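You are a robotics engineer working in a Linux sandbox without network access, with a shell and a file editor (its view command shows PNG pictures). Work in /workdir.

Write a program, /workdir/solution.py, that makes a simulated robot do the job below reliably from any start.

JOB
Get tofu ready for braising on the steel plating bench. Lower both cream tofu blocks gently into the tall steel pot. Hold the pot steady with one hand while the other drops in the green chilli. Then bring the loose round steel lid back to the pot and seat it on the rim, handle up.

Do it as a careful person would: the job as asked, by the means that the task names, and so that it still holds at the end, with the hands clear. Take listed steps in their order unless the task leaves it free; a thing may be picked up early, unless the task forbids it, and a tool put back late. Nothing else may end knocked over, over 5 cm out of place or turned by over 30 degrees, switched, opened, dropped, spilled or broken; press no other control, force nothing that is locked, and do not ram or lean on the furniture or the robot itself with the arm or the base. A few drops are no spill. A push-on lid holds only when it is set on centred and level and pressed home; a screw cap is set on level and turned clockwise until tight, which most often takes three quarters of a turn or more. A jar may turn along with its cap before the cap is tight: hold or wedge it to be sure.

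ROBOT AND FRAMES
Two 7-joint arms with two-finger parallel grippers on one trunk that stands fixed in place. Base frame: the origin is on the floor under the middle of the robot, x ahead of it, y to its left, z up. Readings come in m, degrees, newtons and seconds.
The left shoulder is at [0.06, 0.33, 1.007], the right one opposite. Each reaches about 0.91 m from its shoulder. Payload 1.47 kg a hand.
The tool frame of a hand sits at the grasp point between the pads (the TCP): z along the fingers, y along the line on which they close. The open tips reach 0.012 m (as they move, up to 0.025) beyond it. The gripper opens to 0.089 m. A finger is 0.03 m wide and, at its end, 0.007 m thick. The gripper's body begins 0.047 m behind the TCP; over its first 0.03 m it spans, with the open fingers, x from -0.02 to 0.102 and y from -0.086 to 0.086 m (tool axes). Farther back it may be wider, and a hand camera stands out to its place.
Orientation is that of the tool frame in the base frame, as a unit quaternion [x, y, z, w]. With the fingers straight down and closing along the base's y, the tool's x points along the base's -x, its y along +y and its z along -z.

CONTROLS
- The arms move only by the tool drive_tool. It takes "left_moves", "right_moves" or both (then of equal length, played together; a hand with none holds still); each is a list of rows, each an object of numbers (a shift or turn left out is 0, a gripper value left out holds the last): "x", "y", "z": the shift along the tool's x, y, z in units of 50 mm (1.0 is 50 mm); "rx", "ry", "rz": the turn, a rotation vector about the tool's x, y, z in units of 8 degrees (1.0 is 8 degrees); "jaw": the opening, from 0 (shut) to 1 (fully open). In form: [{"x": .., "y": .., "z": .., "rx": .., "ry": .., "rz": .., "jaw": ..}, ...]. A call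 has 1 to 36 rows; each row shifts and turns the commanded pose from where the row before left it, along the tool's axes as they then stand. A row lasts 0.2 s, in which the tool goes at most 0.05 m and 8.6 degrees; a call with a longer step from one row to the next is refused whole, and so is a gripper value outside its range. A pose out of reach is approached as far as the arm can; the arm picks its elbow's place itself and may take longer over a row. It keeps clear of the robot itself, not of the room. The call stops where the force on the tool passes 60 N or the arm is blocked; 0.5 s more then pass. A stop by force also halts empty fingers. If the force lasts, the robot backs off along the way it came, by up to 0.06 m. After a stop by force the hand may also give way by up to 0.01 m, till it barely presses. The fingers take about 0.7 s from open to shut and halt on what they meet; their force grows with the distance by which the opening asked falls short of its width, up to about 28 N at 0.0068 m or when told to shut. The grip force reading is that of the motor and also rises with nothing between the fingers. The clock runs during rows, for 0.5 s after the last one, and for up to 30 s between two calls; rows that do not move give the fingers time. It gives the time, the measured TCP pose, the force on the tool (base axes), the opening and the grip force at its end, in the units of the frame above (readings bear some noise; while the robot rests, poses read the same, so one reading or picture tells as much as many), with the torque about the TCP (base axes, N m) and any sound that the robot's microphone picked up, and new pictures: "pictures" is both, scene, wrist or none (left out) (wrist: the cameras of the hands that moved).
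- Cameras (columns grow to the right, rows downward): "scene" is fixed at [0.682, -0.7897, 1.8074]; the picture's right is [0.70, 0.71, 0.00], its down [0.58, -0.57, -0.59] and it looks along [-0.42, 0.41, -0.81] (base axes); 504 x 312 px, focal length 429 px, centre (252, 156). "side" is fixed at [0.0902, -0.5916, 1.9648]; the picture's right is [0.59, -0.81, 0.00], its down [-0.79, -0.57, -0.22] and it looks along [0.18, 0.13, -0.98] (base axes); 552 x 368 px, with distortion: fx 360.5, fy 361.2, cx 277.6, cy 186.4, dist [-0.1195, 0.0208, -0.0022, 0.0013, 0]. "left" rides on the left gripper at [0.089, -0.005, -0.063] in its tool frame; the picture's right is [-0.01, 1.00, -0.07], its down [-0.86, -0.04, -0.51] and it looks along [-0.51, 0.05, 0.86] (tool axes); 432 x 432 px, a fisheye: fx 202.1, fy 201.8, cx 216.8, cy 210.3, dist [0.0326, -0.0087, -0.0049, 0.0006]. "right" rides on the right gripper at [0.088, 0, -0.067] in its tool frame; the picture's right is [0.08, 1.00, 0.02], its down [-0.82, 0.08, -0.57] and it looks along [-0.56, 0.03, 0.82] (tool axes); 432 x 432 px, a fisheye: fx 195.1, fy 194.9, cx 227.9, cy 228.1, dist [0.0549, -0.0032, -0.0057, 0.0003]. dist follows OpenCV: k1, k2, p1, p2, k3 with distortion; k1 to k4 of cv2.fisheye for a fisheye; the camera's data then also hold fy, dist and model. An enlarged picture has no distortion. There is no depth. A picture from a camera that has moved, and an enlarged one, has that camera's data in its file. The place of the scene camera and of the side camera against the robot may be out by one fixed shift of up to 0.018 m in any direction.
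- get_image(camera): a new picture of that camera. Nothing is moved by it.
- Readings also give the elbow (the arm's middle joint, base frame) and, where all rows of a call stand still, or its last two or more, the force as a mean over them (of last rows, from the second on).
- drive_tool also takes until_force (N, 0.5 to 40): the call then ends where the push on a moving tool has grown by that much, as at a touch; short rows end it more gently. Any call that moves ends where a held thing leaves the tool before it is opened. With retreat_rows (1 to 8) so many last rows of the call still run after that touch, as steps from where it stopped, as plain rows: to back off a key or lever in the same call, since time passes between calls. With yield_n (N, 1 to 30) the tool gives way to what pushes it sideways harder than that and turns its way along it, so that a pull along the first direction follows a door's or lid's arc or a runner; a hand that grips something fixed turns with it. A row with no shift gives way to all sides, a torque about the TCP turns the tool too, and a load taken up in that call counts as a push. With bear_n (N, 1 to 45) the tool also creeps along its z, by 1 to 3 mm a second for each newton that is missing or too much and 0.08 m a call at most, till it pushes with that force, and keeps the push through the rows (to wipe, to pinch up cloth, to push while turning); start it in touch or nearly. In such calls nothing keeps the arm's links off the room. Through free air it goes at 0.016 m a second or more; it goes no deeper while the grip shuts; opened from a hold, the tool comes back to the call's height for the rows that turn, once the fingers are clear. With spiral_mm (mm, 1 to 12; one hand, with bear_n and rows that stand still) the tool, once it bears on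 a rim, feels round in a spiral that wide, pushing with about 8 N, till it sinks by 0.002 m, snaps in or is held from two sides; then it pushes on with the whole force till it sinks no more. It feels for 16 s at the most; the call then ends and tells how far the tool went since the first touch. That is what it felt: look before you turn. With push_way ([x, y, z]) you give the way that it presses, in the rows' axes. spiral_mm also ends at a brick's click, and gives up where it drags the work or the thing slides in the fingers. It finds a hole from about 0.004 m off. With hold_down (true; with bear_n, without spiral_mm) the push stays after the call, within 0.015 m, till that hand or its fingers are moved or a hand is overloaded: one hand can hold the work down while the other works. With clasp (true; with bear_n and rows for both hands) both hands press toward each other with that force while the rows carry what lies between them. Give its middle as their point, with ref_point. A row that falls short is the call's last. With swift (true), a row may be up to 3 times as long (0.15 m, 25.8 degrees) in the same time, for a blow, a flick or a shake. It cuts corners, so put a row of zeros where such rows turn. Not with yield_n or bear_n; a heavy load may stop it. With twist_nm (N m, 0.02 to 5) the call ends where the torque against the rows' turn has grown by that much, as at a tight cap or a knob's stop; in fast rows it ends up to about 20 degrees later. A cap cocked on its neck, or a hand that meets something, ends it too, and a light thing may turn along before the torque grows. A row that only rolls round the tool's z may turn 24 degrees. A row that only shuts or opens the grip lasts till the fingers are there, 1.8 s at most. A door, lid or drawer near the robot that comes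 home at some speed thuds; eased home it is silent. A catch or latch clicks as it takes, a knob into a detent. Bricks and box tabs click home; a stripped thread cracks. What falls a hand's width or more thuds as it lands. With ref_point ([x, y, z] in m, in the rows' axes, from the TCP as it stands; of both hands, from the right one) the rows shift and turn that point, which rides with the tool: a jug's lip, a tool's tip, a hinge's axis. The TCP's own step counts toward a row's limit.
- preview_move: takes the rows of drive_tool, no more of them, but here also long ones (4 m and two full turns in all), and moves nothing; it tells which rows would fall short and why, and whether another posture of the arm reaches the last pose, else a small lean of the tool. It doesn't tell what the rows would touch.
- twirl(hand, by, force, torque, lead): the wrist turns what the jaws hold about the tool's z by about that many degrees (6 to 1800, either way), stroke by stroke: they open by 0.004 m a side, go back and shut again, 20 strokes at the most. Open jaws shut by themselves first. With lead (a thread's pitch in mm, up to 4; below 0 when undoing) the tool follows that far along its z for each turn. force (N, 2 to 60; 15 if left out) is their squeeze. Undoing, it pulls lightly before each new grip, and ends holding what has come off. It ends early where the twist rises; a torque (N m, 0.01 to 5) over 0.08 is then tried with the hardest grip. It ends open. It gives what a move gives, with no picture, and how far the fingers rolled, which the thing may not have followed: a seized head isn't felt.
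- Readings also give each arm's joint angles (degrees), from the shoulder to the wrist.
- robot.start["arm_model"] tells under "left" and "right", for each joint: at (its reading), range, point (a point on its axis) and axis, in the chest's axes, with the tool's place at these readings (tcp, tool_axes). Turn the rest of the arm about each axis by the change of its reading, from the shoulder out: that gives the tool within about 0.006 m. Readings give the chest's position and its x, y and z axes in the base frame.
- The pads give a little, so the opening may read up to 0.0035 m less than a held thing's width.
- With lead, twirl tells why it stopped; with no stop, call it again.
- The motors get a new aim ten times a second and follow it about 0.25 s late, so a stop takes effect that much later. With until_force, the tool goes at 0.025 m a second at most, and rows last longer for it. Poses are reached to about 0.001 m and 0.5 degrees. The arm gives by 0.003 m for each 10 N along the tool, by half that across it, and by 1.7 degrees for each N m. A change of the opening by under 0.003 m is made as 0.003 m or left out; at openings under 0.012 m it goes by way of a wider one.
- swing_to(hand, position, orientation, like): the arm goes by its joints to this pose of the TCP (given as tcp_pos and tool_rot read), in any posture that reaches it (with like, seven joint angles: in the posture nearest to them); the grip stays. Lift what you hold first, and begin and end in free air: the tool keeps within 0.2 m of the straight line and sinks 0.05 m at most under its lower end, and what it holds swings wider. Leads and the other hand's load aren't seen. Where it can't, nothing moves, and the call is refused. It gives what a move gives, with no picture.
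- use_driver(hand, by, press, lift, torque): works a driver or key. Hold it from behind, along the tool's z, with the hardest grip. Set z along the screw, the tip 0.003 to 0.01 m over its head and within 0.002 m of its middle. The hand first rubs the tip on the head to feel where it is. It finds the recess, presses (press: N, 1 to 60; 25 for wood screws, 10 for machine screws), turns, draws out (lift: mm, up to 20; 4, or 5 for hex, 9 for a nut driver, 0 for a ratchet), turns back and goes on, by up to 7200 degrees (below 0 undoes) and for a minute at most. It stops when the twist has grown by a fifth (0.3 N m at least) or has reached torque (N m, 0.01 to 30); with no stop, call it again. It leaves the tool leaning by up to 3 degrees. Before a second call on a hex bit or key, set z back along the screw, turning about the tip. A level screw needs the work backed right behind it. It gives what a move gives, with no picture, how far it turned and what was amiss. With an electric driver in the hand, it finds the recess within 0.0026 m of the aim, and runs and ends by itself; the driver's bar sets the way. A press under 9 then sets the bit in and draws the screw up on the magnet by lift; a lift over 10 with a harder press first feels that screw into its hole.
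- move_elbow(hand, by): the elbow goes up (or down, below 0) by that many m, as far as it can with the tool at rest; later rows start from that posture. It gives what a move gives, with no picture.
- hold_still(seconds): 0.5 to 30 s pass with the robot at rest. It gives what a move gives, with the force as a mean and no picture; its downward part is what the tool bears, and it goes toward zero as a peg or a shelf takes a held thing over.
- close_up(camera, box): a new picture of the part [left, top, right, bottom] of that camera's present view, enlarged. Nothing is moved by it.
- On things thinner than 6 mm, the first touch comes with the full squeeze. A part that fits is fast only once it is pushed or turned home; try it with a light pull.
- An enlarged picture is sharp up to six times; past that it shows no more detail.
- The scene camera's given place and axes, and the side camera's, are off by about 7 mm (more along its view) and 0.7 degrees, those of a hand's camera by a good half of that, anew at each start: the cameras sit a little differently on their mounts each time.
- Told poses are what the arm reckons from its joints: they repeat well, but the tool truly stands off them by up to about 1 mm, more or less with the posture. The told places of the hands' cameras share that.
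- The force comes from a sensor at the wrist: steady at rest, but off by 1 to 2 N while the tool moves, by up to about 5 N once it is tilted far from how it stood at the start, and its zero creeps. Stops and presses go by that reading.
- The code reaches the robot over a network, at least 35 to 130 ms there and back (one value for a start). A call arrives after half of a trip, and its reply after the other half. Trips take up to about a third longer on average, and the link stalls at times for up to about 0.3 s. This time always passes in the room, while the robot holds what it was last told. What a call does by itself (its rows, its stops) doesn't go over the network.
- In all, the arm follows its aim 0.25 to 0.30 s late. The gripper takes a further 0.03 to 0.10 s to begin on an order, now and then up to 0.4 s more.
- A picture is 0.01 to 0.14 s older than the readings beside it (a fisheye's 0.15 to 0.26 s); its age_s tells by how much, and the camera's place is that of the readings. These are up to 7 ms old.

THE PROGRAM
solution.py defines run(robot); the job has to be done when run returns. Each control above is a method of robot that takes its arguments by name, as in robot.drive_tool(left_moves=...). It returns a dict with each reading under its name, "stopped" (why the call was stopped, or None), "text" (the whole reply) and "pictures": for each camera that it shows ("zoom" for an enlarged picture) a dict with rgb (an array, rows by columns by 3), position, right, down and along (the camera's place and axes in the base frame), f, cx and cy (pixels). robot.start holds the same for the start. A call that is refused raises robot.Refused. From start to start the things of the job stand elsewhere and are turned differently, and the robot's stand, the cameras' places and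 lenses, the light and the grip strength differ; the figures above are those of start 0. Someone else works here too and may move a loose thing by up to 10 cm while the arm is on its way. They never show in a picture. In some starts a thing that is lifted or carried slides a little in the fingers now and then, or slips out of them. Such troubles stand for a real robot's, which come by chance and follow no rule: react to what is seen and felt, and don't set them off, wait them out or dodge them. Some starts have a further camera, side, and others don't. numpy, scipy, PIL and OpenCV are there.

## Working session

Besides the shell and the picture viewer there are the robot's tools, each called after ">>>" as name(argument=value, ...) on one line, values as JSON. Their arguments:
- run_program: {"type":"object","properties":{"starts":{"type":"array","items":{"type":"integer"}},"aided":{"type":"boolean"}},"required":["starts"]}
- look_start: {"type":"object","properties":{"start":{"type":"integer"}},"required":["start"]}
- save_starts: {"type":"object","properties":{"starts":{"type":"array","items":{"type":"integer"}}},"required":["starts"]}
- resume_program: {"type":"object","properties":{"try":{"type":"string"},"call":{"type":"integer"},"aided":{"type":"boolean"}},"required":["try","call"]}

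Start 0 reads:
clock: 0.0
left_tcp_pos: [0.3197, -0.0204, 1.1894]
left_tool_rot: [0.0, 1.0, 0.0, 0.0]
left_ft_force: [0.0, 0.0, 0.0]
left_ft_torque: [0.0, 0.0, 0.0]
left_finger_gap: 0.0888
left_finger_force: 0.1
left_joint angles: [48.6, -3.3, 4.6, 83.7, 0.3, 99.7, -126.8]
left_elbow: [0.08, 0.301, 1.3029]
right_tcp_pos: [0.2665, -0.2874, 1.2578]
right_tool_rot: [0.002, 1.0, 0.0, 0.0]
right_ft_force: [0.0, 0.0, 0.0]
right_ft_torque: [0.0, 0.0, 0.0]
right_finger_gap: 0.0888
right_finger_force: 0.1
right_joint angles: [64.8, -42.3, -20.1, 96.7, -15.9, 122.8, -139.0]
right_elbow: [0.0081, -0.4831, 1.2571]
chest position: [0.0001, -0.0, 1.0068]
chest axes: [[1.0, -0.0005, 0.0], [0.0005, 1.0, 0.0], [0.0, 0.0, 1.0]]
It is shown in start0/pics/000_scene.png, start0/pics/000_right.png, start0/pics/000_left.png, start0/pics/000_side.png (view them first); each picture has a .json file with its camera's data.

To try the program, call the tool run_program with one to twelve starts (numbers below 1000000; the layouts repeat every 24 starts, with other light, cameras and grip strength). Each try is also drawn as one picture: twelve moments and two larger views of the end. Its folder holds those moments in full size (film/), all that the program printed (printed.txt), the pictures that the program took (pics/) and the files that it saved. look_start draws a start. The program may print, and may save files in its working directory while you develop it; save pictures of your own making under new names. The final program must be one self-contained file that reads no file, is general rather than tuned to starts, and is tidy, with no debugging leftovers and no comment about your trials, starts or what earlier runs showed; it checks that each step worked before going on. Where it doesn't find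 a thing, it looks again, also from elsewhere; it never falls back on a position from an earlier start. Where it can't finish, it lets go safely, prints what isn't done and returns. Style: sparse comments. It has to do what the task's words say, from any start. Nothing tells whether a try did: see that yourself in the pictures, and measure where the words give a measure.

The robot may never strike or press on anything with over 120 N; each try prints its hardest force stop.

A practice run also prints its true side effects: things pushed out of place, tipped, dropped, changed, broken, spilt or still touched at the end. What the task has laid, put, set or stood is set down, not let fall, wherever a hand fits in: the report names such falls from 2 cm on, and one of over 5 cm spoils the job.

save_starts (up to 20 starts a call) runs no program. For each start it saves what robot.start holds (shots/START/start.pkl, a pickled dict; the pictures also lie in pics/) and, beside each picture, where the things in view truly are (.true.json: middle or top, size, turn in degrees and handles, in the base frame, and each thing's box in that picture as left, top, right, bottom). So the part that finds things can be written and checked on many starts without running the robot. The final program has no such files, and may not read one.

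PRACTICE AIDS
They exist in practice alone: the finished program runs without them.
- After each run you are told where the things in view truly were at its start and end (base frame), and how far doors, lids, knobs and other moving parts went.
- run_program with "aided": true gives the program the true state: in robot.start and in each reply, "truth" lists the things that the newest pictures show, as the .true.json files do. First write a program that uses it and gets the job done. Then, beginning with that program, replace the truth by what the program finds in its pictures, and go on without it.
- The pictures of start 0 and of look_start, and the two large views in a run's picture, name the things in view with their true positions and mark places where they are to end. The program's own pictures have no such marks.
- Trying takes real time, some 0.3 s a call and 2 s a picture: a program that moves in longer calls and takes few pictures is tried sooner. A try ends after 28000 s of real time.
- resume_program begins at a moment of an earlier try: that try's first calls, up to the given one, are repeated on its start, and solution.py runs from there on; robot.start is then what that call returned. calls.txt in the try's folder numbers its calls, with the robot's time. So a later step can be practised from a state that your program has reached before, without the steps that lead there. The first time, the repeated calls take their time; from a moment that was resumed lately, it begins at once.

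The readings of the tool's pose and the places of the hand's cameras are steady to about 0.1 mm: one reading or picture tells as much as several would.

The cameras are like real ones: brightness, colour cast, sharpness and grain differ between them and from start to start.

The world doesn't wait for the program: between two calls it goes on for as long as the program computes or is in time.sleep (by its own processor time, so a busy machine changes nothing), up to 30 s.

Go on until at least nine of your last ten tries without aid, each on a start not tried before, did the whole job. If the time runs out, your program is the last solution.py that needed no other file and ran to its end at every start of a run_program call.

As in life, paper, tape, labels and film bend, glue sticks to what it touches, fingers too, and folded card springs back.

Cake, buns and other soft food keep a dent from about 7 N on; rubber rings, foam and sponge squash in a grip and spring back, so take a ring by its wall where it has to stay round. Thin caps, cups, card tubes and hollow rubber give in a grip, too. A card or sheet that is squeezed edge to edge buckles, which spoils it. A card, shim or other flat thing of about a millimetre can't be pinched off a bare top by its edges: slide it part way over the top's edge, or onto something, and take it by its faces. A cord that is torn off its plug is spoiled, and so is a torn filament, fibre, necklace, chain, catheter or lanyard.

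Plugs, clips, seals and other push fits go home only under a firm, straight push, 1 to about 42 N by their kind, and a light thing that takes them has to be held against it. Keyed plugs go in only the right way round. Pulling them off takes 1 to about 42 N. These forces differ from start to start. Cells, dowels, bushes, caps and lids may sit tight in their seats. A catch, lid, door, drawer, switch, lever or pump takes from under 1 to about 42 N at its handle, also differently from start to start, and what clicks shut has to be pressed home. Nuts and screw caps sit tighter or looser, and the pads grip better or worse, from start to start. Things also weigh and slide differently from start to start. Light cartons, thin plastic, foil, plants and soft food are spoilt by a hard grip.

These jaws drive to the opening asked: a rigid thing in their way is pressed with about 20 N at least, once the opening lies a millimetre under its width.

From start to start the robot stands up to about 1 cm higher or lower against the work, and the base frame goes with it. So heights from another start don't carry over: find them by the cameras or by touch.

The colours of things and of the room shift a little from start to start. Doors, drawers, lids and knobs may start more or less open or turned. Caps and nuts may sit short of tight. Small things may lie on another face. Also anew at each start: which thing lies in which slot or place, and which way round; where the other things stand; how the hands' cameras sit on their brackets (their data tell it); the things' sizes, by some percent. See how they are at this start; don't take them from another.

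```bash
cd /workdir; ls -laR . | head -50; for f in start0/pics/*.json; do echo $f; cat $f; echo; done; nproc; python3 -c "import numpy, scipy, cv2, PIL; print(numpy.__version__, scipy.__version__, cv2.__version__, PIL.__version__)"; python3 --version
```

```text
.:
total 16
drwxr-xr-x  4 agent agent 4096 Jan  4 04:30 .
drwxr-xr-x 22 root  root  4096 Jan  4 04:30 ..
drwxr-xr-x  2 agent agent 4096 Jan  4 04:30 pics
drwxr-xr-x  3 agent agent 4096 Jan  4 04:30 start0

./pics:
total 8
drwxr-xr-x 2 agent agent 4096 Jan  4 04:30 .
drwxr-xr-x 4 agent agent 4096 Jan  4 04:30 ..

./start0:
total 12
drwxr-xr-x 3 agent agent 4096 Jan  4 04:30 .
drwxr-xr-x 4 agent agent 4096 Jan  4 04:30 ..
drwxr-xr-x 2 agent agent 4096 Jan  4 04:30 pics

./start0/pics:
total 1112
drwxr-xr-x 2 agent agent   4096 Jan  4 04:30 .
drwxr-xr-x 3 agent agent   4096 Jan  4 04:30 ..
-rw-r--r-- 1 agent agent    275 Jan  1  1970 000_left.json
-rw-r--r-- 1 agent agent 253697 Jan  1  1970 000_left.png
-rw-r--r-- 1 agent agent    275 Jan  1  1970 000_right.json
-rw-r--r-- 1 agent agent 297670 Jan  1  1970 000_right.png
-rw-r--r-- 1 agent agent    195 Jan  1  1970 000_scene.json
-rw-r--r-- 1 agent agent 244100 Jan  1  1970 000_scene.png
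-rw-r--r-- 1 agent agent    278 Jan  1  1970 000_side.json
-rw-r--r-- 1 agent agent 311583 Jan  1  1970 000_side.png
start0/pics/000_left.json
{"position": [0.2308, -0.0247, 1.2527], "right": [0.0102, 0.9978, 0.0653], "down": [0.8571, -0.0424, 0.5135], "along": [0.515, 0.0508, -0.8557], "f": 202.1, "cx": 216.8, "cy": 210.3, "fy": 201.8, "dist": [0.0326, -0.0087, -0.0049, 0.0006], "model": "fisheye", "age_s": 0.187}
start0/pics/000_right.json
{"position": [0.1794, -0.2879, 1.3258], "right": [-0.075, 0.997, -0.0195], "down": [0.8215, 0.0729, 0.5657], "along": [0.5653, 0.0263, -0.8244], "f": 195.1, "cx": 227.9, "cy": 228.1, "fy": 194.9, "dist": [0.0549, -0.0032, -0.0057, 0.0003], "model": "fisheye", "age_s": 0.227}
start0/pics/000_scene.json
{"position": [0.682, -0.7897, 1.8074], "right": [0.7009, 0.7132, 0.0], "down": [0.576, -0.566, -0.5898], "along": [-0.4206, 0.4134, -0.8076], "f": 428.6, "cx": 252.0, "cy": 156.0, "age_s": 0.041}
start0/pics/000_side.json
{"position": [0.0902, -0.5916, 1.9648], "right": [0.5854, -0.8107, 0.0], "down": [-0.7909, -0.5711, -0.2197], "along": [0.1781, 0.1286, -0.9756], "f": 360.5, "cx": 277.6, "cy": 186.4, "fy": 361.2, "dist": [-0.1195, 0.0208, -0.0022, 0.0013, 0], "model": "radial", "age_s": 0.097}
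2
2.3.5 1.16.1 4.12.0 12.3.0
Python 3.13.15
```

View /workdir/start0/pics/000_scene.png

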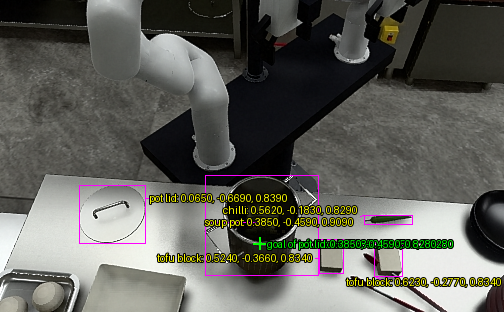

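View /workdir/start0/pics/000_right.png

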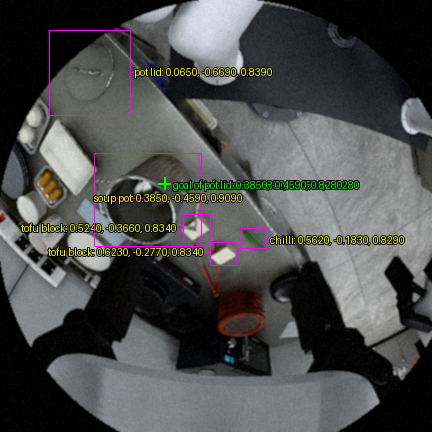

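View /workdir/start0/pics/000_left.png

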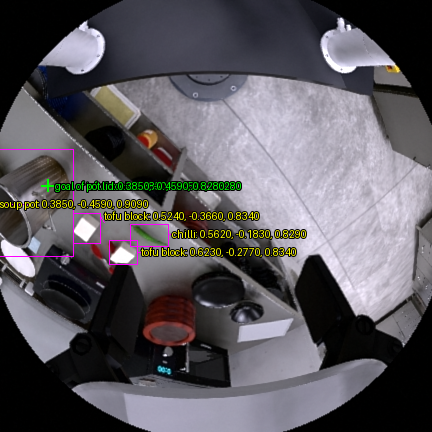

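View /workdir/start0/pics/000_side.png

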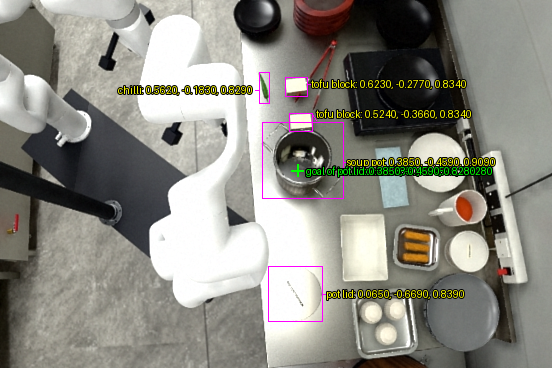

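>>> save_starts(starts=[0,1,2,3,4,5,6,7,8,9,10,11])

```text
shots/0: start.pkl, pics/000_scene.true.json, pics/000_right.true.json, pics/000_left.true.json, pics/000_side.true.json
shots/1: start.pkl, pics/000_scene.true.json, pics/000_right.true.json, pics/000_left.true.json, pics/000_side.true.json
shots/2: start.pkl, pics/000_scene.true.json, pics/000_right.true.json, pics/000_left.true.json, pics/000_side.true.json
shots/3: start.pkl, pics/000_scene.true.json, pics/000_right.true.json, pics/000_left.true.json, pics/000_side.true.json
shots/4: start.pkl, pics/000_scene.true.json, pics/000_right.true.json, pics/000_left.true.json, pics/000_side.true.json
shots/5: start.pkl, pics/000_scene.true.json, pics/000_right.true.json, pics/000_left.true.json, pics/000_side.true.json
shots/6: start.pkl, pics/000_scene.true.json, pics/000_right.true.json, pics/000_left.true.json, pics/000_side.true.json
shots/7: start.pkl, pics/000_scene.true.json, pics/000_right.true.json, pics/000_left.true.json, pics/000_side.true.json
shots/8: start.pkl, pics/000_scene.true.json, pics/000_right.true.json, pics/000_left.true.json, pics/000_side.true.json
shots/9: start.pkl, pics/000_scene.true.json, pics/000_right.true.json, pics/000_left.true.json, pics/000_side.true.json
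shots/10: start.pkl, pics/000_scene.true.json, pics/000_right.true.json, pics/000_left.true.json, pics/000_side.true.json
shots/11: start.pkl, pics/000_scene.true.json, pics/000_right.true.json, pics/000_left.true.json, pics/000_side.true.json
```

```bash
cd /workdir; ls -R shots/0; cat shots/0/pics/000_scene.true.json; echo; cat shots/0/pics/000_side.true.json; python3 -c "
import pickle
d=pickle.load(open('shots/0/start.pkl','rb'))
for k,v in d.items():
    if k=='pictures':
        for c,p in v.items(): print(c,{a:(b if a!='rgb' else b.shape) for a,b in p.items()})
    else: print(k, repr(v))
"
```

```text
shots/0:
pics
start.pkl

shots/0/pics:
000_left.json
000_left.png
000_left.true.json
000_right.json
000_right.png
000_right.true.json
000_scene.json
000_scene.png
000_scene.true.json
000_side.json
000_side.png
000_side.true.json
{"time_s": 0.0, "things": [{"name": "tofu block", "centre": [0.524, -0.366, 0.834], "corners": [[0.484, -0.356, 0.834], [0.529, -0.407, 0.834], [0.565, -0.375, 0.833], [0.52, -0.324, 0.834]], "top_z": 0.848, "box": [319, 239, 343, 273]}, {"name": "soup pot", "centre": [0.385, -0.459, 0.909], "size": [0.246, 0.156, 0.18], "yaw": 83.0, "tilt": 0, "foot_top_z": [0.819, 0.999], "handles": [[0.37, -0.576, 0.964], [0.4, -0.342, 0.964]], "box": [205, 175, 318, 275]}, {"name": "tofu block", "centre": [0.623, -0.277, 0.834], "corners": [[0.582, -0.269, 0.834], [0.629, -0.318, 0.835], [0.663, -0.285, 0.833], [0.616, -0.235, 0.834]], "top_z": 0.849, "box": [374, 243, 402, 276]}, {"name": "chilli", "centre": [0.562, -0.183, 0.829], "size": [0.123, 0.018, 0.02], "yaw": -128.0, "tilt": 0, "foot_top_z": [0.819, 0.839], "box": [364, 215, 412, 224]}, {"name": "pot lid", "centre": [0.065, -0.669, 0.839], "size": [0.164, 0.164, 0.04], "yaw": -112.0, "tilt":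 0, "foot_top_z": [0.819, 0.859], "handles": [[0.065, -0.669, 0.854]], "box": [79, 185, 145, 243]}]}
{"time_s": 0.0, "things": [{"name": "tofu block", "centre": [0.524, -0.366, 0.834], "corners": [[0.484, -0.356, 0.834], [0.529, -0.407, 0.834], [0.565, -0.375, 0.833], [0.52, -0.324, 0.834]], "top_z": 0.848, "box": [289, 113, 312, 131]}, {"name": "soup pot", "centre": [0.385, -0.459, 0.909], "size": [0.246, 0.156, 0.18], "yaw": 83.0, "tilt": 0, "foot_top_z": [0.819, 0.999], "handles": [[0.37, -0.576, 0.964], [0.4, -0.342, 0.964]], "box": [262, 122, 343, 198]}, {"name": "tofu block", "centre": [0.623, -0.277, 0.834], "corners": [[0.582, -0.269, 0.834], [0.629, -0.318, 0.835], [0.663, -0.285, 0.833], [0.616, -0.235, 0.834]], "top_z": 0.849, "box": [285, 77, 307, 96]}, {"name": "chilli", "centre": [0.562, -0.183, 0.829], "size": [0.123, 0.018, 0.02], "yaw": -128.0, "tilt": 0, "foot_top_z": [0.819, 0.839], "box": [259, 72, 269, 103]}, {"name": "pot lid", "centre": [0.065, -0.669, 0.839], "size": [0.164, 0.164, 0.04], "yaw": -112.0, "tilt": 0, "foot_top_z": [0.819, 0.859], "handles": [[0.065, -0.669, 0.854]], "box": [268, 266, 322, 321]}]}stopped None
text 'clock: 0.0\nleft_tcp_pos: [0.3197, -0.0204, 1.1894]\nleft_tool_rot: [0.0, 1.0, 0.0, 0.0]\nleft_ft_force: [0.0, 0.0, 0.0]\nleft_ft_torque: [0.0, 0.0, 0.0]\nleft_finger_gap: 0.0888\nleft_finger_force: 0.1\nleft_joint angles: [48.6, -3.3, 4.6, 83.7, 0.3, 99.7, -126.8]\nleft_elbow: [0.08, 0.301, 1.3029]\nright_tcp_pos: [0.2665, -0.2874, 1.2578]\nright_tool_rot: [0.002, 1.0, 0.0, 0.0]\nright_ft_force: [0.0, 0.0, 0.0]\nright_ft_torque: [0.0, 0.0, 0.0]\nright_finger_gap: 0.0888\nright_finger_force: 0.1\nright_joint angles: [64.8, -42.3, -20.1, 96.7, -15.9, 122.8, -139.0]\nright_elbow: [0.0081, -0.4831, 1.2571]\nchest position: [0.0001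, -0.0, 1.0068]\nchest axes: [[1.0, -0.0005, 0.0], [0.0005, 1.0, 0.0], [0.0, 0.0, 1.0]]'
clock 0.0
left_tcp_pos [0.3197, -0.0204, 1.1894]
left_tool_rot [0.0, 1.0, 0.0, 0.0]
left_ft_force [0.0, 0.0, 0.0]
left_ft_torque [0.0, 0.0, 0.0]
left_finger_gap 0.0888
left_finger_force 0.1
left_joint angles [48.6, -3.3, 4.6, 83.7, 0.3, 99.7, -126.8]
left_elbow [0.08, 0.301, 1.3029]
right_tcp_pos [0.2665, -0.2874, 1.2578]
right_tool_rot [0.002, 1.0, 0.0, 0.0]
right_ft_force [0.0, 0.0, 0.0]
right_ft_torque [0.0, 0.0, 0.0]
right_finger_gap 0.0888
right_finger_force 0.1
right_joint angles [64.8, -42.3, -20.1, 96.7, -15.9, 122.8, -139.0]
right_elbow [0.0081, -0.4831, 1.2571]
chest position [0.0001, -0.0, 1.0068]
chest axes [[1.0, -0.0005, 0.0], [0.0005, 1.0, 0.0], [0.0, 0.0, 1.0]]
scene {'position': array([ 0.682 , -0.7897,  1.8074]), 'right': array([0.7009, 0.7132, 0.    ]), 'down': array([ 0.576 , -0.566 , -0.5898]), 'along': array([-0.4206,  0.4134, -0.8076]), 'f': 428.6, 'cx': 252.0, 'cy': 156.0, 'age_s': 0.041, 'rgb': (312, 504, 3)}
right {'position': array([ 0.1794, -0.2879,  1.3258]), 'right': array([-0.075 ,  0.997 , -0.0195]), 'down': array([0.8215, 0.0729, 0.5657]), 'along': array([ 0.5653,  0.0263, -0.8244]), 'f': 195.1, 'cx': 227.9, 'cy': 228.1, 'fy': 194.9, 'dist': array([ 0.0549, -0.0032, -0.0057,  0.0003]), 'model': 'fisheye', 'age_s': 0.227, 'rgb': (432, 432, 3)}
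left {'position': array([ 0.2308, -0.0247,  1.2527]), 'right': array([0.0102, 0.9978, 0.0653]), 'down': array([ 0.8571, -0.0424,  0.5135]), 'along': array([ 0.515 ,  0.0508, -0.8557]), 'f': 202.1, 'cx': 216.8, 'cy': 210.3, 'fy': 201.8, 'dist': array([ 0.0326, -0.0087, -0.0049,  0.0006]), 'model': 'fisheye', 'age_s': 0.187, 'rgb': (432, 432, 3)}
side {'position': array([ 0.0902, -0.5916,  1.9648]), 'right': array([ 0.5854, -0.8107,  0.    ]), 'down': array([-0.7909, -0.5711, -0.2197]), 'along': array([ 0.1781,  0.1286, -0.9756]), 'f': 360.5, 'cx': 277.6, 'cy': 186.4, 'fy': 361.2, 'dist': array([-0.1195,  0.0208, -0.0022,  0.0013,  0.    ]), 'model': 'radial', 'age_s': 0.097, 'rgb': (368, 552, 3)}
arm_model {'left': {'at': [48.61, -3.31, 4.58, 83.65, 0.25, 99.66, -126.79], 'range': [[-175.0, 175.0], [-116.0, 118.0], [-175.0, 175.0], [-3.0, 181.0], [-175.0, 175.0], [-95.0, 178.0], [-175.0, 175.0]], 'point': [[0.06, 0.33, 0.0], [0.06, 0.33, 0.0], [0.0488, 0.3427, 0.2925], [0.0802, 0.3007, 0.2955], [0.2743, 0.0405, 0.4293], [0.2743, 0.0405, 0.4293], [0.3198, -0.0204, 0.3323]], 'axis': [[0.0, 0.0, -1.0], [0.7502, 0.6612, 0.0], [0.0382, -0.0433, -0.9983], [0.8005, 0.5993, 0.0046], [-0.5902, 0.7897, -0.1676], [0.801, 0.5987, 0.0002], [0.0, -0.0003, 1.0]], 'slides': [False, False, False, False, False, False, False], 'tcp': [0.3198, -0.0203, 0.1825], 'tool_axes': [[-1.0, 0.0002, 0.0], [0.0002, 1.0, 0.0003], [0.0, 0.0003, -1.0]]}, 'right': {'at': [64.8, -42.29, -20.11, 96.74, -15.94, 122.76, -138.97], 'range': [[-175.0, 175.0], [-116.0, 118.0], [-175.0, 175.0], [-3.0, 181.0], [-175.0, 175.0], [-95.0, 178.0], [-175.0, 175.0]], 'point': [[0.06, -0.33, 0.0], [0.06, -0.33, 0.0], [-0.024, -0.5084, 0.2167], [0.0079, -0.4831, 0.2499], [0.2093, -0.3371, 0.4978], [0.2093, -0.3371, 0.4978],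 [0.2668, -0.2874, 0.4007]], 'axis': [[0.0, 0.0, 1.0], [-0.9048, 0.4258, 0.0], [-0.2865, -0.6088, 0.7397], [-0.7413, 0.63, 0.2314], [0.6364, 0.5502, 0.5407], [-0.6542, 0.7563, 0.0004], [-0.0006, -0.0001, -1.0]], 'slides': [False, False, False, False, False, False, False], 'tcp': [0.2667, -0.2874, 0.2509], 'tool_axes': [[-1.0, 0.003, 0.0006], [0.003, 1.0, -0.0001], [-0.0006, -0.0001, -1.0]]}}
```

>>> save_starts(starts=[12,13,14,15,16,17,18,19,20,21,22,23])

```text
shots/12: start.pkl, pics/000_scene.true.json, pics/000_right.true.json, pics/000_left.true.json, pics/000_side.true.json
shots/13: start.pkl, pics/000_scene.true.json, pics/000_right.true.json, pics/000_left.true.json, pics/000_side.true.json
shots/14: start.pkl, pics/000_scene.true.json, pics/000_right.true.json, pics/000_left.true.json, pics/000_side.true.json
shots/15: start.pkl, pics/000_scene.true.json, pics/000_right.true.json, pics/000_left.true.json, pics/000_side.true.json
shots/16: start.pkl, pics/000_scene.true.json, pics/000_right.true.json, pics/000_left.true.json, pics/000_side.true.json
shots/17: start.pkl, pics/000_scene.true.json, pics/000_right.true.json, pics/000_left.true.json, pics/000_side.true.json
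shots/18: start.pkl, pics/000_scene.true.json, pics/000_right.true.json, pics/000_left.true.json, pics/000_side.true.json
shots/19: start.pkl, pics/000_scene.true.json, pics/000_right.true.json, pics/000_left.true.json, pics/000_side.true.json
shots/20: start.pkl, pics/000_scene.true.json, pics/000_right.true.json, pics/000_left.true.json, pics/000_side.true.json
shots/21: start.pkl, pics/000_scene.true.json, pics/000_right.true.json, pics/000_left.true.json, pics/000_side.true.json
shots/22: start.pkl, pics/000_scene.true.json, pics/000_right.true.json, pics/000_left.true.json, pics/000_side.true.json
shots/23: start.pkl, pics/000_scene.true.json, pics/000_right.true.json, pics/000_left.true.json, pics/000_side.true.json
```

```bash
cd /workdir; mkdir -p dev; cat > dev/summ.py <<'E'
import pickle, json, glob, sys, os, numpy as np
def truth(s):
    out=[]
    for f in sorted(glob.glob(f'shots/{s}/pics/*.true.json')):
        for t in json.load(open(f))['things']:
            if not any(o['name']==t['name'] and np.allclose(o['centre'],t['centre'],atol=2e-3) for o in out): out.append(t)
    return out
if __name__=='__main__':
  for s in sorted(int(x) for x in os.listdir('shots')):
    d=pickle.load(open(f'shots/{s}/start.pkl','rb'))
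    print('==',s,list(d['pictures']),'L',d['left_tcp_pos'],'R',d['right_tcp_pos'],'chest',d['chest position'], 'scene',d['pictures']['scene']['position'],d['pictures']['scene']['rgb'].shape)
    for t in sorted(truth(s),key=lambda t:t['name']):
        if 'corners' in t:
            c=np.array(t['corners']); a=c[1]-c[0]; b=c[2]-c[1]
            print('   ',t['name'],t['centre'],'dims %.3f %.3f'%(np.linalg.norm(a),np.linalg.norm(b)),'yaw %.0f'%np.degrees(np.arctan2(a[1],a[0])),t['top_z'])
        else: print('   ',t['name'],t['centre'],t.get('size'),t.get('yaw'),t.get('foot_top_z'),t.get('handles'))
E
python3 dev/summ.py
```

```text
== 0 ['scene', 'right', 'left', 'side'] L [0.3197, -0.0204, 1.1894] R [0.2665, -0.2874, 1.2578] chest [0.0001, -0.0, 1.0068] scene [ 0.682  -0.7897  1.8074] (312, 504, 3)
    chilli [0.562, -0.183, 0.829] [0.123, 0.018, 0.02] -128.0 [0.819, 0.839] None
    pot lid [0.065, -0.669, 0.839] [0.164, 0.164, 0.04] -112.0 [0.819, 0.859] [[0.065, -0.669, 0.854]]
    soup pot [0.385, -0.459, 0.909] [0.246, 0.156, 0.18] 83.0 [0.819, 0.999] [[0.37, -0.576, 0.964], [0.4, -0.342, 0.964]]
    tofu block [0.524, -0.366, 0.834] dims 0.068 0.048 yaw -49 0.848
    tofu block [0.623, -0.277, 0.834] dims 0.068 0.047 yaw -46 0.849
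== 1 ['scene', 'right', 'left', 'side'] L [0.3154, -0.0578, 1.1832] R [0.2435, -0.3067, 1.2663] chest [-0.0001, -0.0, 1.007] scene [ 0.3149 -1.0235  1.7001] (312, 504, 3)
    chilli [0.536, -0.165, 0.822] [0.123, 0.018, 0.02] -124.0 [0.812, 0.832] None
    pot lid [0.159, -0.637, 0.832] [0.164, 0.164, 0.04] 115.0 [0.812, 0.852] [[0.159, -0.637, 0.847]]
    soup pot [0.403, -0.518, 0.902] [0.246, 0.156, 0.18] 144.0 [0.812, 0.992] [[0.499, -0.587, 0.957], [0.308, -0.449, 0.957]]
    tofu block [0.534, -0.345, 0.827] dims 0.068 0.047 yaw -45 0.842
    tofu block [0.629, -0.252, 0.827] dims 0.067 0.047 yaw -42 0.843
== 2 ['scene', 'right', 'left', 'side'] L [0.3154, -0.0579, 1.1965] R [0.3485, -0.4783, 1.2234] chest [-0.0, -0.0002, 1.007] scene [ 0.948  -0.0281  1.5437] (312, 504, 3)
    chilli [0.583, -0.355, 0.835] [0.123, 0.018, 0.02] -139.0 [0.825, 0.845] None
    pot lid [0.076, -0.688, 0.846] [0.164, 0.164, 0.04] -39.0 [0.825, 0.866] [[0.076, -0.688, 0.86]]
    soup pot [0.426, -0.439, 0.915] [0.246, 0.156, 0.18] -35.0 [0.825, 1.005] [[0.33, -0.371, 0.97], [0.523, -0.506, 0.97]]
    tofu block [0.541, -0.309, 0.84] dims 0.068 0.047 yaw -45 0.855
    tofu block [0.634, -0.218, 0.84] dims 0.068 0.048 yaw -43 0.855
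== 3 ['scene', 'right', 'left', 'side'] L [0.3166, -0.0469, 1.1899] R [0.2585, -0.3838, 1.2324] chest [-0.0, 0.0, 1.0069] scene [ 1.0689 -0.3261  1.5383] (312, 504, 3)
    chilli [0.56, -0.065, 0.828] [0.123, 0.018, 0.02] 129.0 [0.818, 0.838] None
    pot lid [0.262, -0.527, 0.838] [0.164, 0.164, 0.04] 159.0 [0.818, 0.858] [[0.262, -0.527, 0.853]]
    soup pot [0.424, -0.371, 0.908] [0.246, 0.156, 0.18] 125.0 [0.818, 0.998] [[0.491, -0.468, 0.963], [0.357, -0.273, 0.963]]
    tofu block [0.557, -0.275, 0.833] dims 0.068 0.049 yaw -41 0.848
    tofu block [0.644, -0.175, 0.833] dims 0.068 0.047 yaw -37 0.849
== 4 ['scene', 'right', 'left', 'side'] L [0.3182, -0.0411, 1.1873] R [0.3154, -0.4891, 1.2581] chest [0.0, 0.0, 1.0071] scene [ 0.4415 -0.9745  1.7289] (312, 504, 3)
    chilli [0.671, -0.092, 0.826] [0.123, 0.018, 0.02] -168.0 [0.816, 0.836] None
    pot lid [0.208, -0.606, 0.836] [0.164, 0.164, 0.04] -66.0 [0.816, 0.856] [[0.208, -0.606, 0.851]]
    soup pot [0.427, -0.389, 0.906] [0.246, 0.156, 0.18] -38.0 [0.816, 0.996] [[0.334, -0.316, 0.961], [0.519, -0.462, 0.961]]
    tofu block [0.57, -0.334, 0.831] dims 0.067 0.048 yaw -42 0.846
    tofu block [0.657, -0.239, 0.832] dims 0.069 0.048 yaw -41 0.848
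== 5 ['scene', 'right', 'left', 'side'] L [0.3199, -0.0177, 1.1819] R [0.2917, -0.3992, 1.2988] chest [0.0, 0.0, 1.0069] scene [ 0.8738 -0.2595  1.7091] (312, 504, 3)
    chilli [0.44, -0.276, 0.821] [0.123, 0.018, 0.02] 25.0 [0.811, 0.831] None
    pot lid [0.114, -0.615, 0.831] [0.164, 0.164, 0.04] 137.0 [0.811, 0.851] [[0.114, -0.615, 0.846]]
    soup pot [0.402, -0.486, 0.901] [0.246, 0.156, 0.18] -34.0 [0.811, 0.991] [[0.303, -0.421, 0.956], [0.5, -0.551, 0.956]]
    tofu block [0.546, -0.352, 0.826] dims 0.067 0.047 yaw -47 0.84
    tofu block [0.642, -0.262, 0.826] dims 0.049 0.066 yaw 39 0.842
== 6 ['scene', 'right', 'left', 'side'] L [0.3204, -0.0088, 1.211] R [0.3642, -0.4952, 1.2658] chest [0.0002, -0.0001, 1.0069] scene [ 0.9676 -0.3398  1.8301] (312, 504, 3)
    chilli [0.747, -0.196, 0.825] [0.123, 0.018, 0.02] -11.0 [0.815, 0.835] None
    pot lid [0.114, -0.646, 0.835] [0.164, 0.164, 0.04] -147.0 [0.815, 0.855] [[0.114, -0.646, 0.85]]
    soup pot [0.415, -0.459, 0.905] [0.246, 0.156, 0.18] 151.0 [0.815, 0.995] [[0.518, -0.516, 0.96], [0.312, -0.402, 0.96]]
    tofu block [0.576, -0.309, 0.83] dims 0.068 0.048 yaw -45 0.845
    tofu block [0.667, -0.217, 0.83] dims 0.067 0.047 yaw -42 0.845
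== 7 ['scene', 'right', 'left', 'side'] L [0.3185, -0.0297, 1.1981] R [0.2713, -0.2824, 1.3012] chest [-0.0001, -0.0001, 1.007] scene [ 0.8752 -0.4734  1.7412] (312, 504, 3)
    chilli [0.598, -0.373, 0.837] [0.123, 0.018, 0.02] 133.0 [0.827, 0.847] None
    pot lid [0.09, -0.712, 0.847] [0.164, 0.164, 0.04] -46.0 [0.827, 0.867] [[0.09, -0.712, 0.862]]
    soup pot [0.334, -0.494, 0.917] [0.246, 0.156, 0.18] 123.0 [0.827, 1.007] [[0.398, -0.594, 0.972], [0.27, -0.395, 0.972]]
    tofu block [0.542, -0.369, 0.842] dims 0.068 0.048 yaw -50 0.856
    tofu block [0.641, -0.286, 0.842] dims 0.068 0.047 yaw -47 0.856
== 8 ['scene', 'right', 'left', 'side'] L [0.3142, -0.0623, 1.1913] R [0.26, -0.2925, 1.2777] chest [0.0, -0.0001, 1.007] scene [ 0.9254 -0.4866  1.7561] (312, 504, 3)
    chilli [0.573, -0.16, 0.83] [0.123, 0.018, 0.02] 24.0 [0.82, 0.84] None
    pot lid [0.146, -0.641, 0.84] [0.164, 0.164, 0.04] -106.0 [0.82, 0.86] [[0.146, -0.641, 0.855]]
    soup pot [0.452, -0.454, 0.91] [0.246, 0.156, 0.18] 123.0 [0.82, 1.0] [[0.516, -0.553, 0.965], [0.389, -0.354, 0.965]]
    tofu block [0.547, -0.304, 0.835] dims 0.067 0.048 yaw -41 0.85
    tofu block [0.632, -0.207, 0.836] dims 0.068 0.049 yaw -37 0.851
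== 9 ['scene', 'right', 'left', 'side'] L [0.3177, -0.0415, 1.1828] R [0.3461, -0.5305, 1.2136] chest [-0.0003, -0.0001, 1.007] scene [ 0.9319 -0.3873  1.6498] (312, 504, 3)
    chilli [0.524, -0.222, 0.822] [0.123, 0.018, 0.02] -56.0 [0.812, 0.832] None
    pot lid [0.102, -0.614, 0.832] [0.164, 0.164, 0.04] 131.0 [0.812, 0.852] [[0.102, -0.614, 0.847]]
    soup pot [0.409, -0.483, 0.902] [0.246, 0.156, 0.18] 29.0 [0.812, 0.992] [[0.306, -0.541, 0.957], [0.512, -0.425, 0.957]]
    takeaway tray [0.307, -0.758, 0.836] [0.2, 0.135, 0.036] -136.0 [0.818, 0.854] None
    tofu block [0.519, -0.336, 0.827] dims 0.068 0.048 yaw -46 0.841
    tofu block [0.611, -0.24, 0.827] dims 0.067 0.047 yaw -43 0.841
== 10 ['scene', 'right', 'left', 'side'] L [0.4586, -0.064, 1.1835] R [0.2468, -0.3039, 1.2927] chest [-0.0, -0.0, 1.0071] scene [ 0.9246 -0.5305  1.6915] (312, 504, 3)
    chilli [0.514, -0.474, 0.823] [0.123, 0.018, 0.02] -63.0 [0.813, 0.833] None
    pot lid [0.157, -0.61, 0.833] [0.164, 0.164, 0.04] -172.0 [0.813, 0.853] [[0.157, -0.61, 0.848]]
    soup pot [0.418, -0.536, 0.903] [0.246, 0.156, 0.18] 128.0 [0.813, 0.993] [[0.491, -0.629, 0.958], [0.345, -0.444, 0.958]]
    tofu block [0.533, -0.396, 0.828] dims 0.068 0.048 yaw -50 0.842
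    tofu block [0.633, -0.31, 0.828] dims 0.069 0.048 yaw -48 0.842
== 11 ['scene', 'right', 'left', 'side'] L [0.2419, 0.3078, 1.3003] R [0.3183, 0.0315, 1.1884] chest [-0.0001, 0.0, 1.0072] scene [0.2858 0.8629 1.8345] (312, 504, 3)
    chilli [0.216, 0.6, 0.827] [0.123, 0.018, 0.02] -34.0 [0.817, 0.837] None
    pot lid [0.72, -0.048, 0.837] [0.164, 0.164, 0.04] -79.0 [0.817, 0.857] [[0.72, -0.048, 0.852]]
    soup pot [0.568, 0.412, 0.907] [0.246, 0.156, 0.18] 22.0 [0.817, 0.997] [[0.459, 0.368, 0.962], [0.677, 0.456, 0.962]]
    tofu block [0.403, 0.486, 0.832] dims 0.068 0.048 yaw 40 0.846
    tofu block [0.32, 0.586, 0.832] dims 0.068 0.047 yaw 43 0.846
== 12 ['scene', 'right', 'left', 'side'] L [0.3155, -0.0555, 1.2291] R [0.2726, -0.2815, 1.2502] chest [0.0002, 0.0, 1.007] scene [0.7918 0.152  1.6941] (312, 504, 3)
    chilli [0.673, -0.225, 0.839] [0.123, 0.018, 0.02] -160.0 [0.829, 0.849] None
    pot lid [0.1, -0.675, 0.849] [0.164, 0.164, 0.04] -179.0 [0.829, 0.869] [[0.1, -0.675, 0.864]]
    soup pot [0.401, -0.507, 0.919] [0.246, 0.156, 0.18] -47.0 [0.829, 1.009] [[0.322, -0.42, 0.974], [0.481, -0.594, 0.974]]
    tofu block [0.508, -0.411, 0.844] dims 0.068 0.048 yaw -49 0.859
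    tofu block [0.612, -0.323, 0.845] dims 0.048 0.067 yaw 41 0.86
== 13 ['scene', 'right', 'left', 'side'] L [0.3197, -0.0197, 1.1869] R [0.3316, -0.4343, 1.2332] chest [0.0001, 0.0001, 1.0069] scene [ 0.499 -0.983  1.712] (312, 504, 3)
    chilli [0.596, -0.1, 0.826] [0.123, 0.018, 0.02] 159.0 [0.816, 0.836] None
    pot lid [0.188, -0.627, 0.836] [0.164, 0.164, 0.04] -142.0 [0.816, 0.856] [[0.188, -0.627, 0.851]]
    soup pot [0.422, -0.47, 0.906] [0.246, 0.156, 0.18] -57.0 [0.816, 0.996] [[0.358, -0.371, 0.961], [0.486, -0.569, 0.961]]
    tofu block [0.549, -0.29, 0.831] dims 0.067 0.048 yaw -40 0.845
    tofu block [0.632, -0.193, 0.832] dims 0.067 0.047 yaw -39 0.847
== 14 ['scene', 'right', 'left', 'side'] L [0.3157, -0.0555, 1.1835] R [0.3375, -0.4081, 1.224] chest [0.0, -0.0, 1.007] scene [0.9789 0.0241 1.6006] (312, 504, 3)
    chilli [0.588, -0.092, 0.822] [0.123, 0.018, 0.02] -142.0 [0.812, 0.832] None
    pot lid [0.12, -0.682, 0.832] [0.164, 0.164, 0.04] 57.0 [0.812, 0.853] [[0.12, -0.682, 0.847]]
    soup pot [0.385, -0.393, 0.902] [0.246, 0.156, 0.18] -111.0 [0.812, 0.992] [[0.426, -0.282, 0.957], [0.343, -0.503, 0.957]]
    tofu block [0.565, -0.299, 0.827] dims 0.068 0.048 yaw -41 0.842
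    tofu block [0.648, -0.2, 0.829] dims 0.068 0.048 yaw -40 0.845
== 15 ['scene', 'right', 'left', 'side'] L [0.3205, -0.0007, 1.1861] R [0.2599, -0.2931, 1.2991] chest [-0.0, 0.0, 1.0069] scene [ 0.9777 -0.3794  1.6533] (312, 504, 3)
    chilli [0.535, -0.226, 0.825] [0.123, 0.018, 0.02] 175.0 [0.815, 0.835] None
    pot lid [0.003, -0.708, 0.835] [0.164, 0.164, 0.04] 132.0 [0.815, 0.856] [[0.003, -0.708, 0.85]]
    soup pot [0.464, -0.538, 0.905] [0.246, 0.156, 0.18] 147.0 [0.815, 0.995] [[0.563, -0.603, 0.96], [0.366, -0.473, 0.96]]
    tofu block [0.532, -0.344, 0.83] dims 0.068 0.047 yaw -46 0.845
    tofu block [0.624, -0.252, 0.83] dims 0.069 0.048 yaw -44 0.845
== 16 ['scene', 'right', 'left', 'side'] L [0.3205, -0.0087, 1.1824] R [0.2901, -0.2636, 1.2936] chest [0.0001, -0.0001, 1.0069] scene [0.5743 0.4666 1.6055] (312, 504, 3)
    chilli [0.707, -0.029, 0.821] [0.123, 0.018, 0.02] 128.0 [0.811, 0.831] None
    pot lid [0.272, -0.491, 0.832] [0.164, 0.164, 0.04] -42.0 [0.811, 0.852] [[0.272, -0.491, 0.846]]
    soup pot [0.538, -0.264, 0.901] [0.246, 0.156, 0.18] -167.0 [0.811, 0.991] [[0.653, -0.238, 0.956], [0.423, -0.29, 0.956]]
    tofu block [0.706, -0.182, 0.826] dims 0.069 0.047 yaw -44 0.841
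    tofu block [0.797, -0.091, 0.827] dims 0.068 0.048 yaw -41 0.842
== 17 ['scene', 'right', 'left', 'side'] L [0.3143, -0.0602, 1.1963] R [0.3398, -0.4608, 1.2751] chest [-0.0001, -0.0001, 1.0071] scene [ 0.9391 -0.3828  1.6803] (312, 504, 3)
    chilli [0.301, -0.364, 0.836] [0.123, 0.018, 0.02] 3.0 [0.826, 0.846] None
    pot lid [0.115, -0.644, 0.846] [0.164, 0.164, 0.04] 74.0 [0.826, 0.866] [[0.115, -0.644, 0.861]]
    soup pot [0.424, -0.532, 0.916] [0.246, 0.156, 0.18] 113.0 [0.826, 1.006] [[0.47, -0.641, 0.971], [0.378, -0.423, 0.971]]
    tofu block [0.521, -0.342, 0.841] dims 0.068 0.047 yaw -46 0.855
    tofu block [0.615, -0.251, 0.841] dims 0.068 0.047 yaw -43 0.856
== 18 ['scene', 'right', 'left', 'side'] L [0.3204, -0.0066, 1.2026] R [0.355, -0.3939, 1.21] chest [0.0001, 0.0001, 1.0071] scene [-0.0498 -0.7226  1.7853] (312, 504, 3)
    chilli [0.574, -0.16, 0.821] [0.123, 0.018, 0.02] 47.0 [0.811, 0.831] None
    pot lid [0.192, -0.633, 0.831] [0.164, 0.164, 0.04] 160.0 [0.811, 0.851] [[0.192, -0.633, 0.846]]
    soup pot [0.434, -0.552, 0.901] [0.246, 0.156, 0.18] 139.0 [0.811, 0.991] [[0.523, -0.63, 0.956], [0.345, -0.475, 0.956]]
    tofu block [0.531, -0.388, 0.826] dims 0.068 0.048 yaw -45 0.841
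    tofu block [0.621, -0.294, 0.827] dims 0.067 0.048 yaw -46 0.842
== 19 ['scene', 'right', 'left', 'side'] L [0.3193, -0.0264, 1.1866] R [0.377, -0.4705, 1.235] chest [-0.0002, 0.0003, 1.0069] scene [ 1.0734 -0.4451  2.0462] (312, 504, 3)
    chilli [0.292, -0.469, 0.825] [0.123, 0.018, 0.02] 42.0 [0.815, 0.835] None
    pot lid [0.081, -0.67, 0.835] [0.164, 0.164, 0.04] -156.0 [0.815, 0.855] [[0.081, -0.67, 0.85]]
    soup pot [0.415, -0.613, 0.905] [0.246, 0.156, 0.18] 104.0 [0.815, 0.995] [[0.442, -0.727, 0.96], [0.387, -0.498, 0.96]]
    tofu block [0.5, -0.433, 0.83] dims 0.067 0.048 yaw -49 0.845
    tofu block [0.597, -0.347, 0.831] dims 0.068 0.047 yaw -42 0.847
== 20 ['scene', 'right', 'left', 'side'] L [0.3203, -0.0137, 1.1938] R [0.2534, -0.2987, 1.3022] chest [0.0, -0.0, 1.007] scene [ 0.8227 -0.5631  1.7158] (312, 504, 3)
    chilli [0.442, -0.274, 0.832] [0.123, 0.018, 0.02] -164.0 [0.822, 0.842] None
    pot lid [0.047, -0.764, 0.842] [0.164, 0.164, 0.04] 33.0 [0.822, 0.862] [[0.047, -0.764, 0.857]]
    soup pot [0.305, -0.457, 0.912] [0.246, 0.156, 0.18] -141.0 [0.822, 1.002] [[0.397, -0.382, 0.967], [0.214, -0.532, 0.967]]
    tofu block [0.471, -0.379, 0.837] dims 0.069 0.048 yaw -42 0.852
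    tofu block [0.558, -0.283, 0.837] dims 0.067 0.048 yaw -40 0.852
== 21 ['scene', 'right', 'left', 'side'] L [0.3203, -0.001, 1.1999] R [0.2531, -0.3876, 1.2362] chest [0.0001, 0.0001, 1.007] scene [ 0.8096 -0.9401  1.5927] (312, 504, 3)
    chilli [0.596, -0.58, 0.839] [0.123, 0.018, 0.02] 58.0 [0.829, 0.849] None
    pot lid [-0.066, -0.524, 0.849] [0.164, 0.164, 0.04] 176.0 [0.829, 0.869] [[-0.066, -0.524, 0.864]]
    soup pot [0.152, -0.574, 0.919] [0.246, 0.156, 0.18] 117.0 [0.829, 1.009] [[0.205, -0.68, 0.974], [0.099, -0.469, 0.974]]
    tofu block [0.348, -0.633, 0.844] dims 0.068 0.048 yaw -97 0.858
    tofu block [0.477, -0.648, 0.844] dims 0.068 0.048 yaw -93 0.858
== 22 ['scene', 'right', 'left', 'side'] L [0.3146, -0.0598, 1.1954] R [0.241, -0.3096, 1.2969] chest [0.0001, 0.0001, 1.0069] scene [ 0.4481 -0.9308  1.7372] (312, 504, 3)
    chilli [0.694, -0.07, 0.835] [0.123, 0.018, 0.02] 177.0 [0.824, 0.845] None
    pot lid [0.234, -0.567, 0.845] [0.164, 0.164, 0.04] 61.0 [0.824, 0.865] [[0.234, -0.567, 0.859]]
    soup pot [0.43, -0.391, 0.915] [0.246, 0.156, 0.18] 58.0 [0.824, 1.005] [[0.368, -0.491, 0.969], [0.492, -0.29, 0.969]]
    tofu block [0.57, -0.284, 0.839] dims 0.068 0.048 yaw -41 0.854
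    tofu block [0.656, -0.186, 0.84] dims 0.068 0.048 yaw -38 0.855
== 23 ['scene', 'right', 'left', 'side'] L [0.3192, -0.0293, 1.1986] R [0.3019, -0.4336, 1.2426] chest [-0.0001, -0.0001, 1.0071] scene [ 0.6317 -0.8618  1.8274] (312, 504, 3)
    chilli [0.624, -0.041, 0.838] [0.123, 0.018, 0.02] -172.0 [0.828, 0.848] None
    pot lid [0.193, -0.636, 0.848] [0.164, 0.164, 0.04] 88.0 [0.828, 0.868] [[0.193, -0.636, 0.863]]
    soup pot [0.475, -0.398, 0.918] [0.246, 0.156, 0.18] -41.0 [0.828, 1.008] [[0.386, -0.321, 0.973], [0.565, -0.474, 0.973]]
    tofu block [0.559, -0.263, 0.843] dims 0.068 0.048 yaw -38 0.857
    tofu block [0.638, -0.16, 0.843] dims 0.069 0.047 yaw -35 0.858
```

```bash
cd /workdir; cat > dev/mont.py <<'E'
import pickle,sys,numpy as np,cv2
def mont(ims,cols,labels=None):
    h=max(i.shape[0] for i in ims); w=max(i.shape[1] for i in ims)
    rows=(len(ims)+cols-1)//cols
    M=np.zeros((rows*h,cols*w,3),np.uint8)
    for k,i in enumerate(ims):
        i=np.ascontiguousarray(i).copy()
        if i.ndim==2: i=np.dstack([i]*3)
        if labels: cv2.putText(i,str(labels[k]),(5,20),0,0.6,(255,255,0),2)
        M[k//cols*h:k//cols*h+i.shape[0],k%cols*w:k%cols*w+i.shape[1]]=i
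    return M
def save(n,M): cv2.imwrite(n,M[...,::-1])
if __name__=='__main__':
    cam=sys.argv[1]; ss=[int(x) for x in sys.argv[3:]]
    ims=[pickle.load(open(f'shots/{s}/start.pkl','rb'))['pictures'][cam]['rgb'] for s in ss]
    save(sys.argv[2],mont(ims,3,ss))
E
mkdir -p v; python3 dev/mont.py scene v/scene_a.png 0 1 2 3 4 5 6 7 8 9 10 11;  python3 dev/mont.py scene v/scene_b.png 12 13 14 15 16 17 18 19 20 21 22 23; python3 dev/mont.py side v/side_a.png 0 1 2 3 4 5 6 7 8 9 10 11;  python3 dev/mont.py side v/side_b.png 12 13 14 15 16 17 18 19 20 21 22 23
```

```text
(no output)
```

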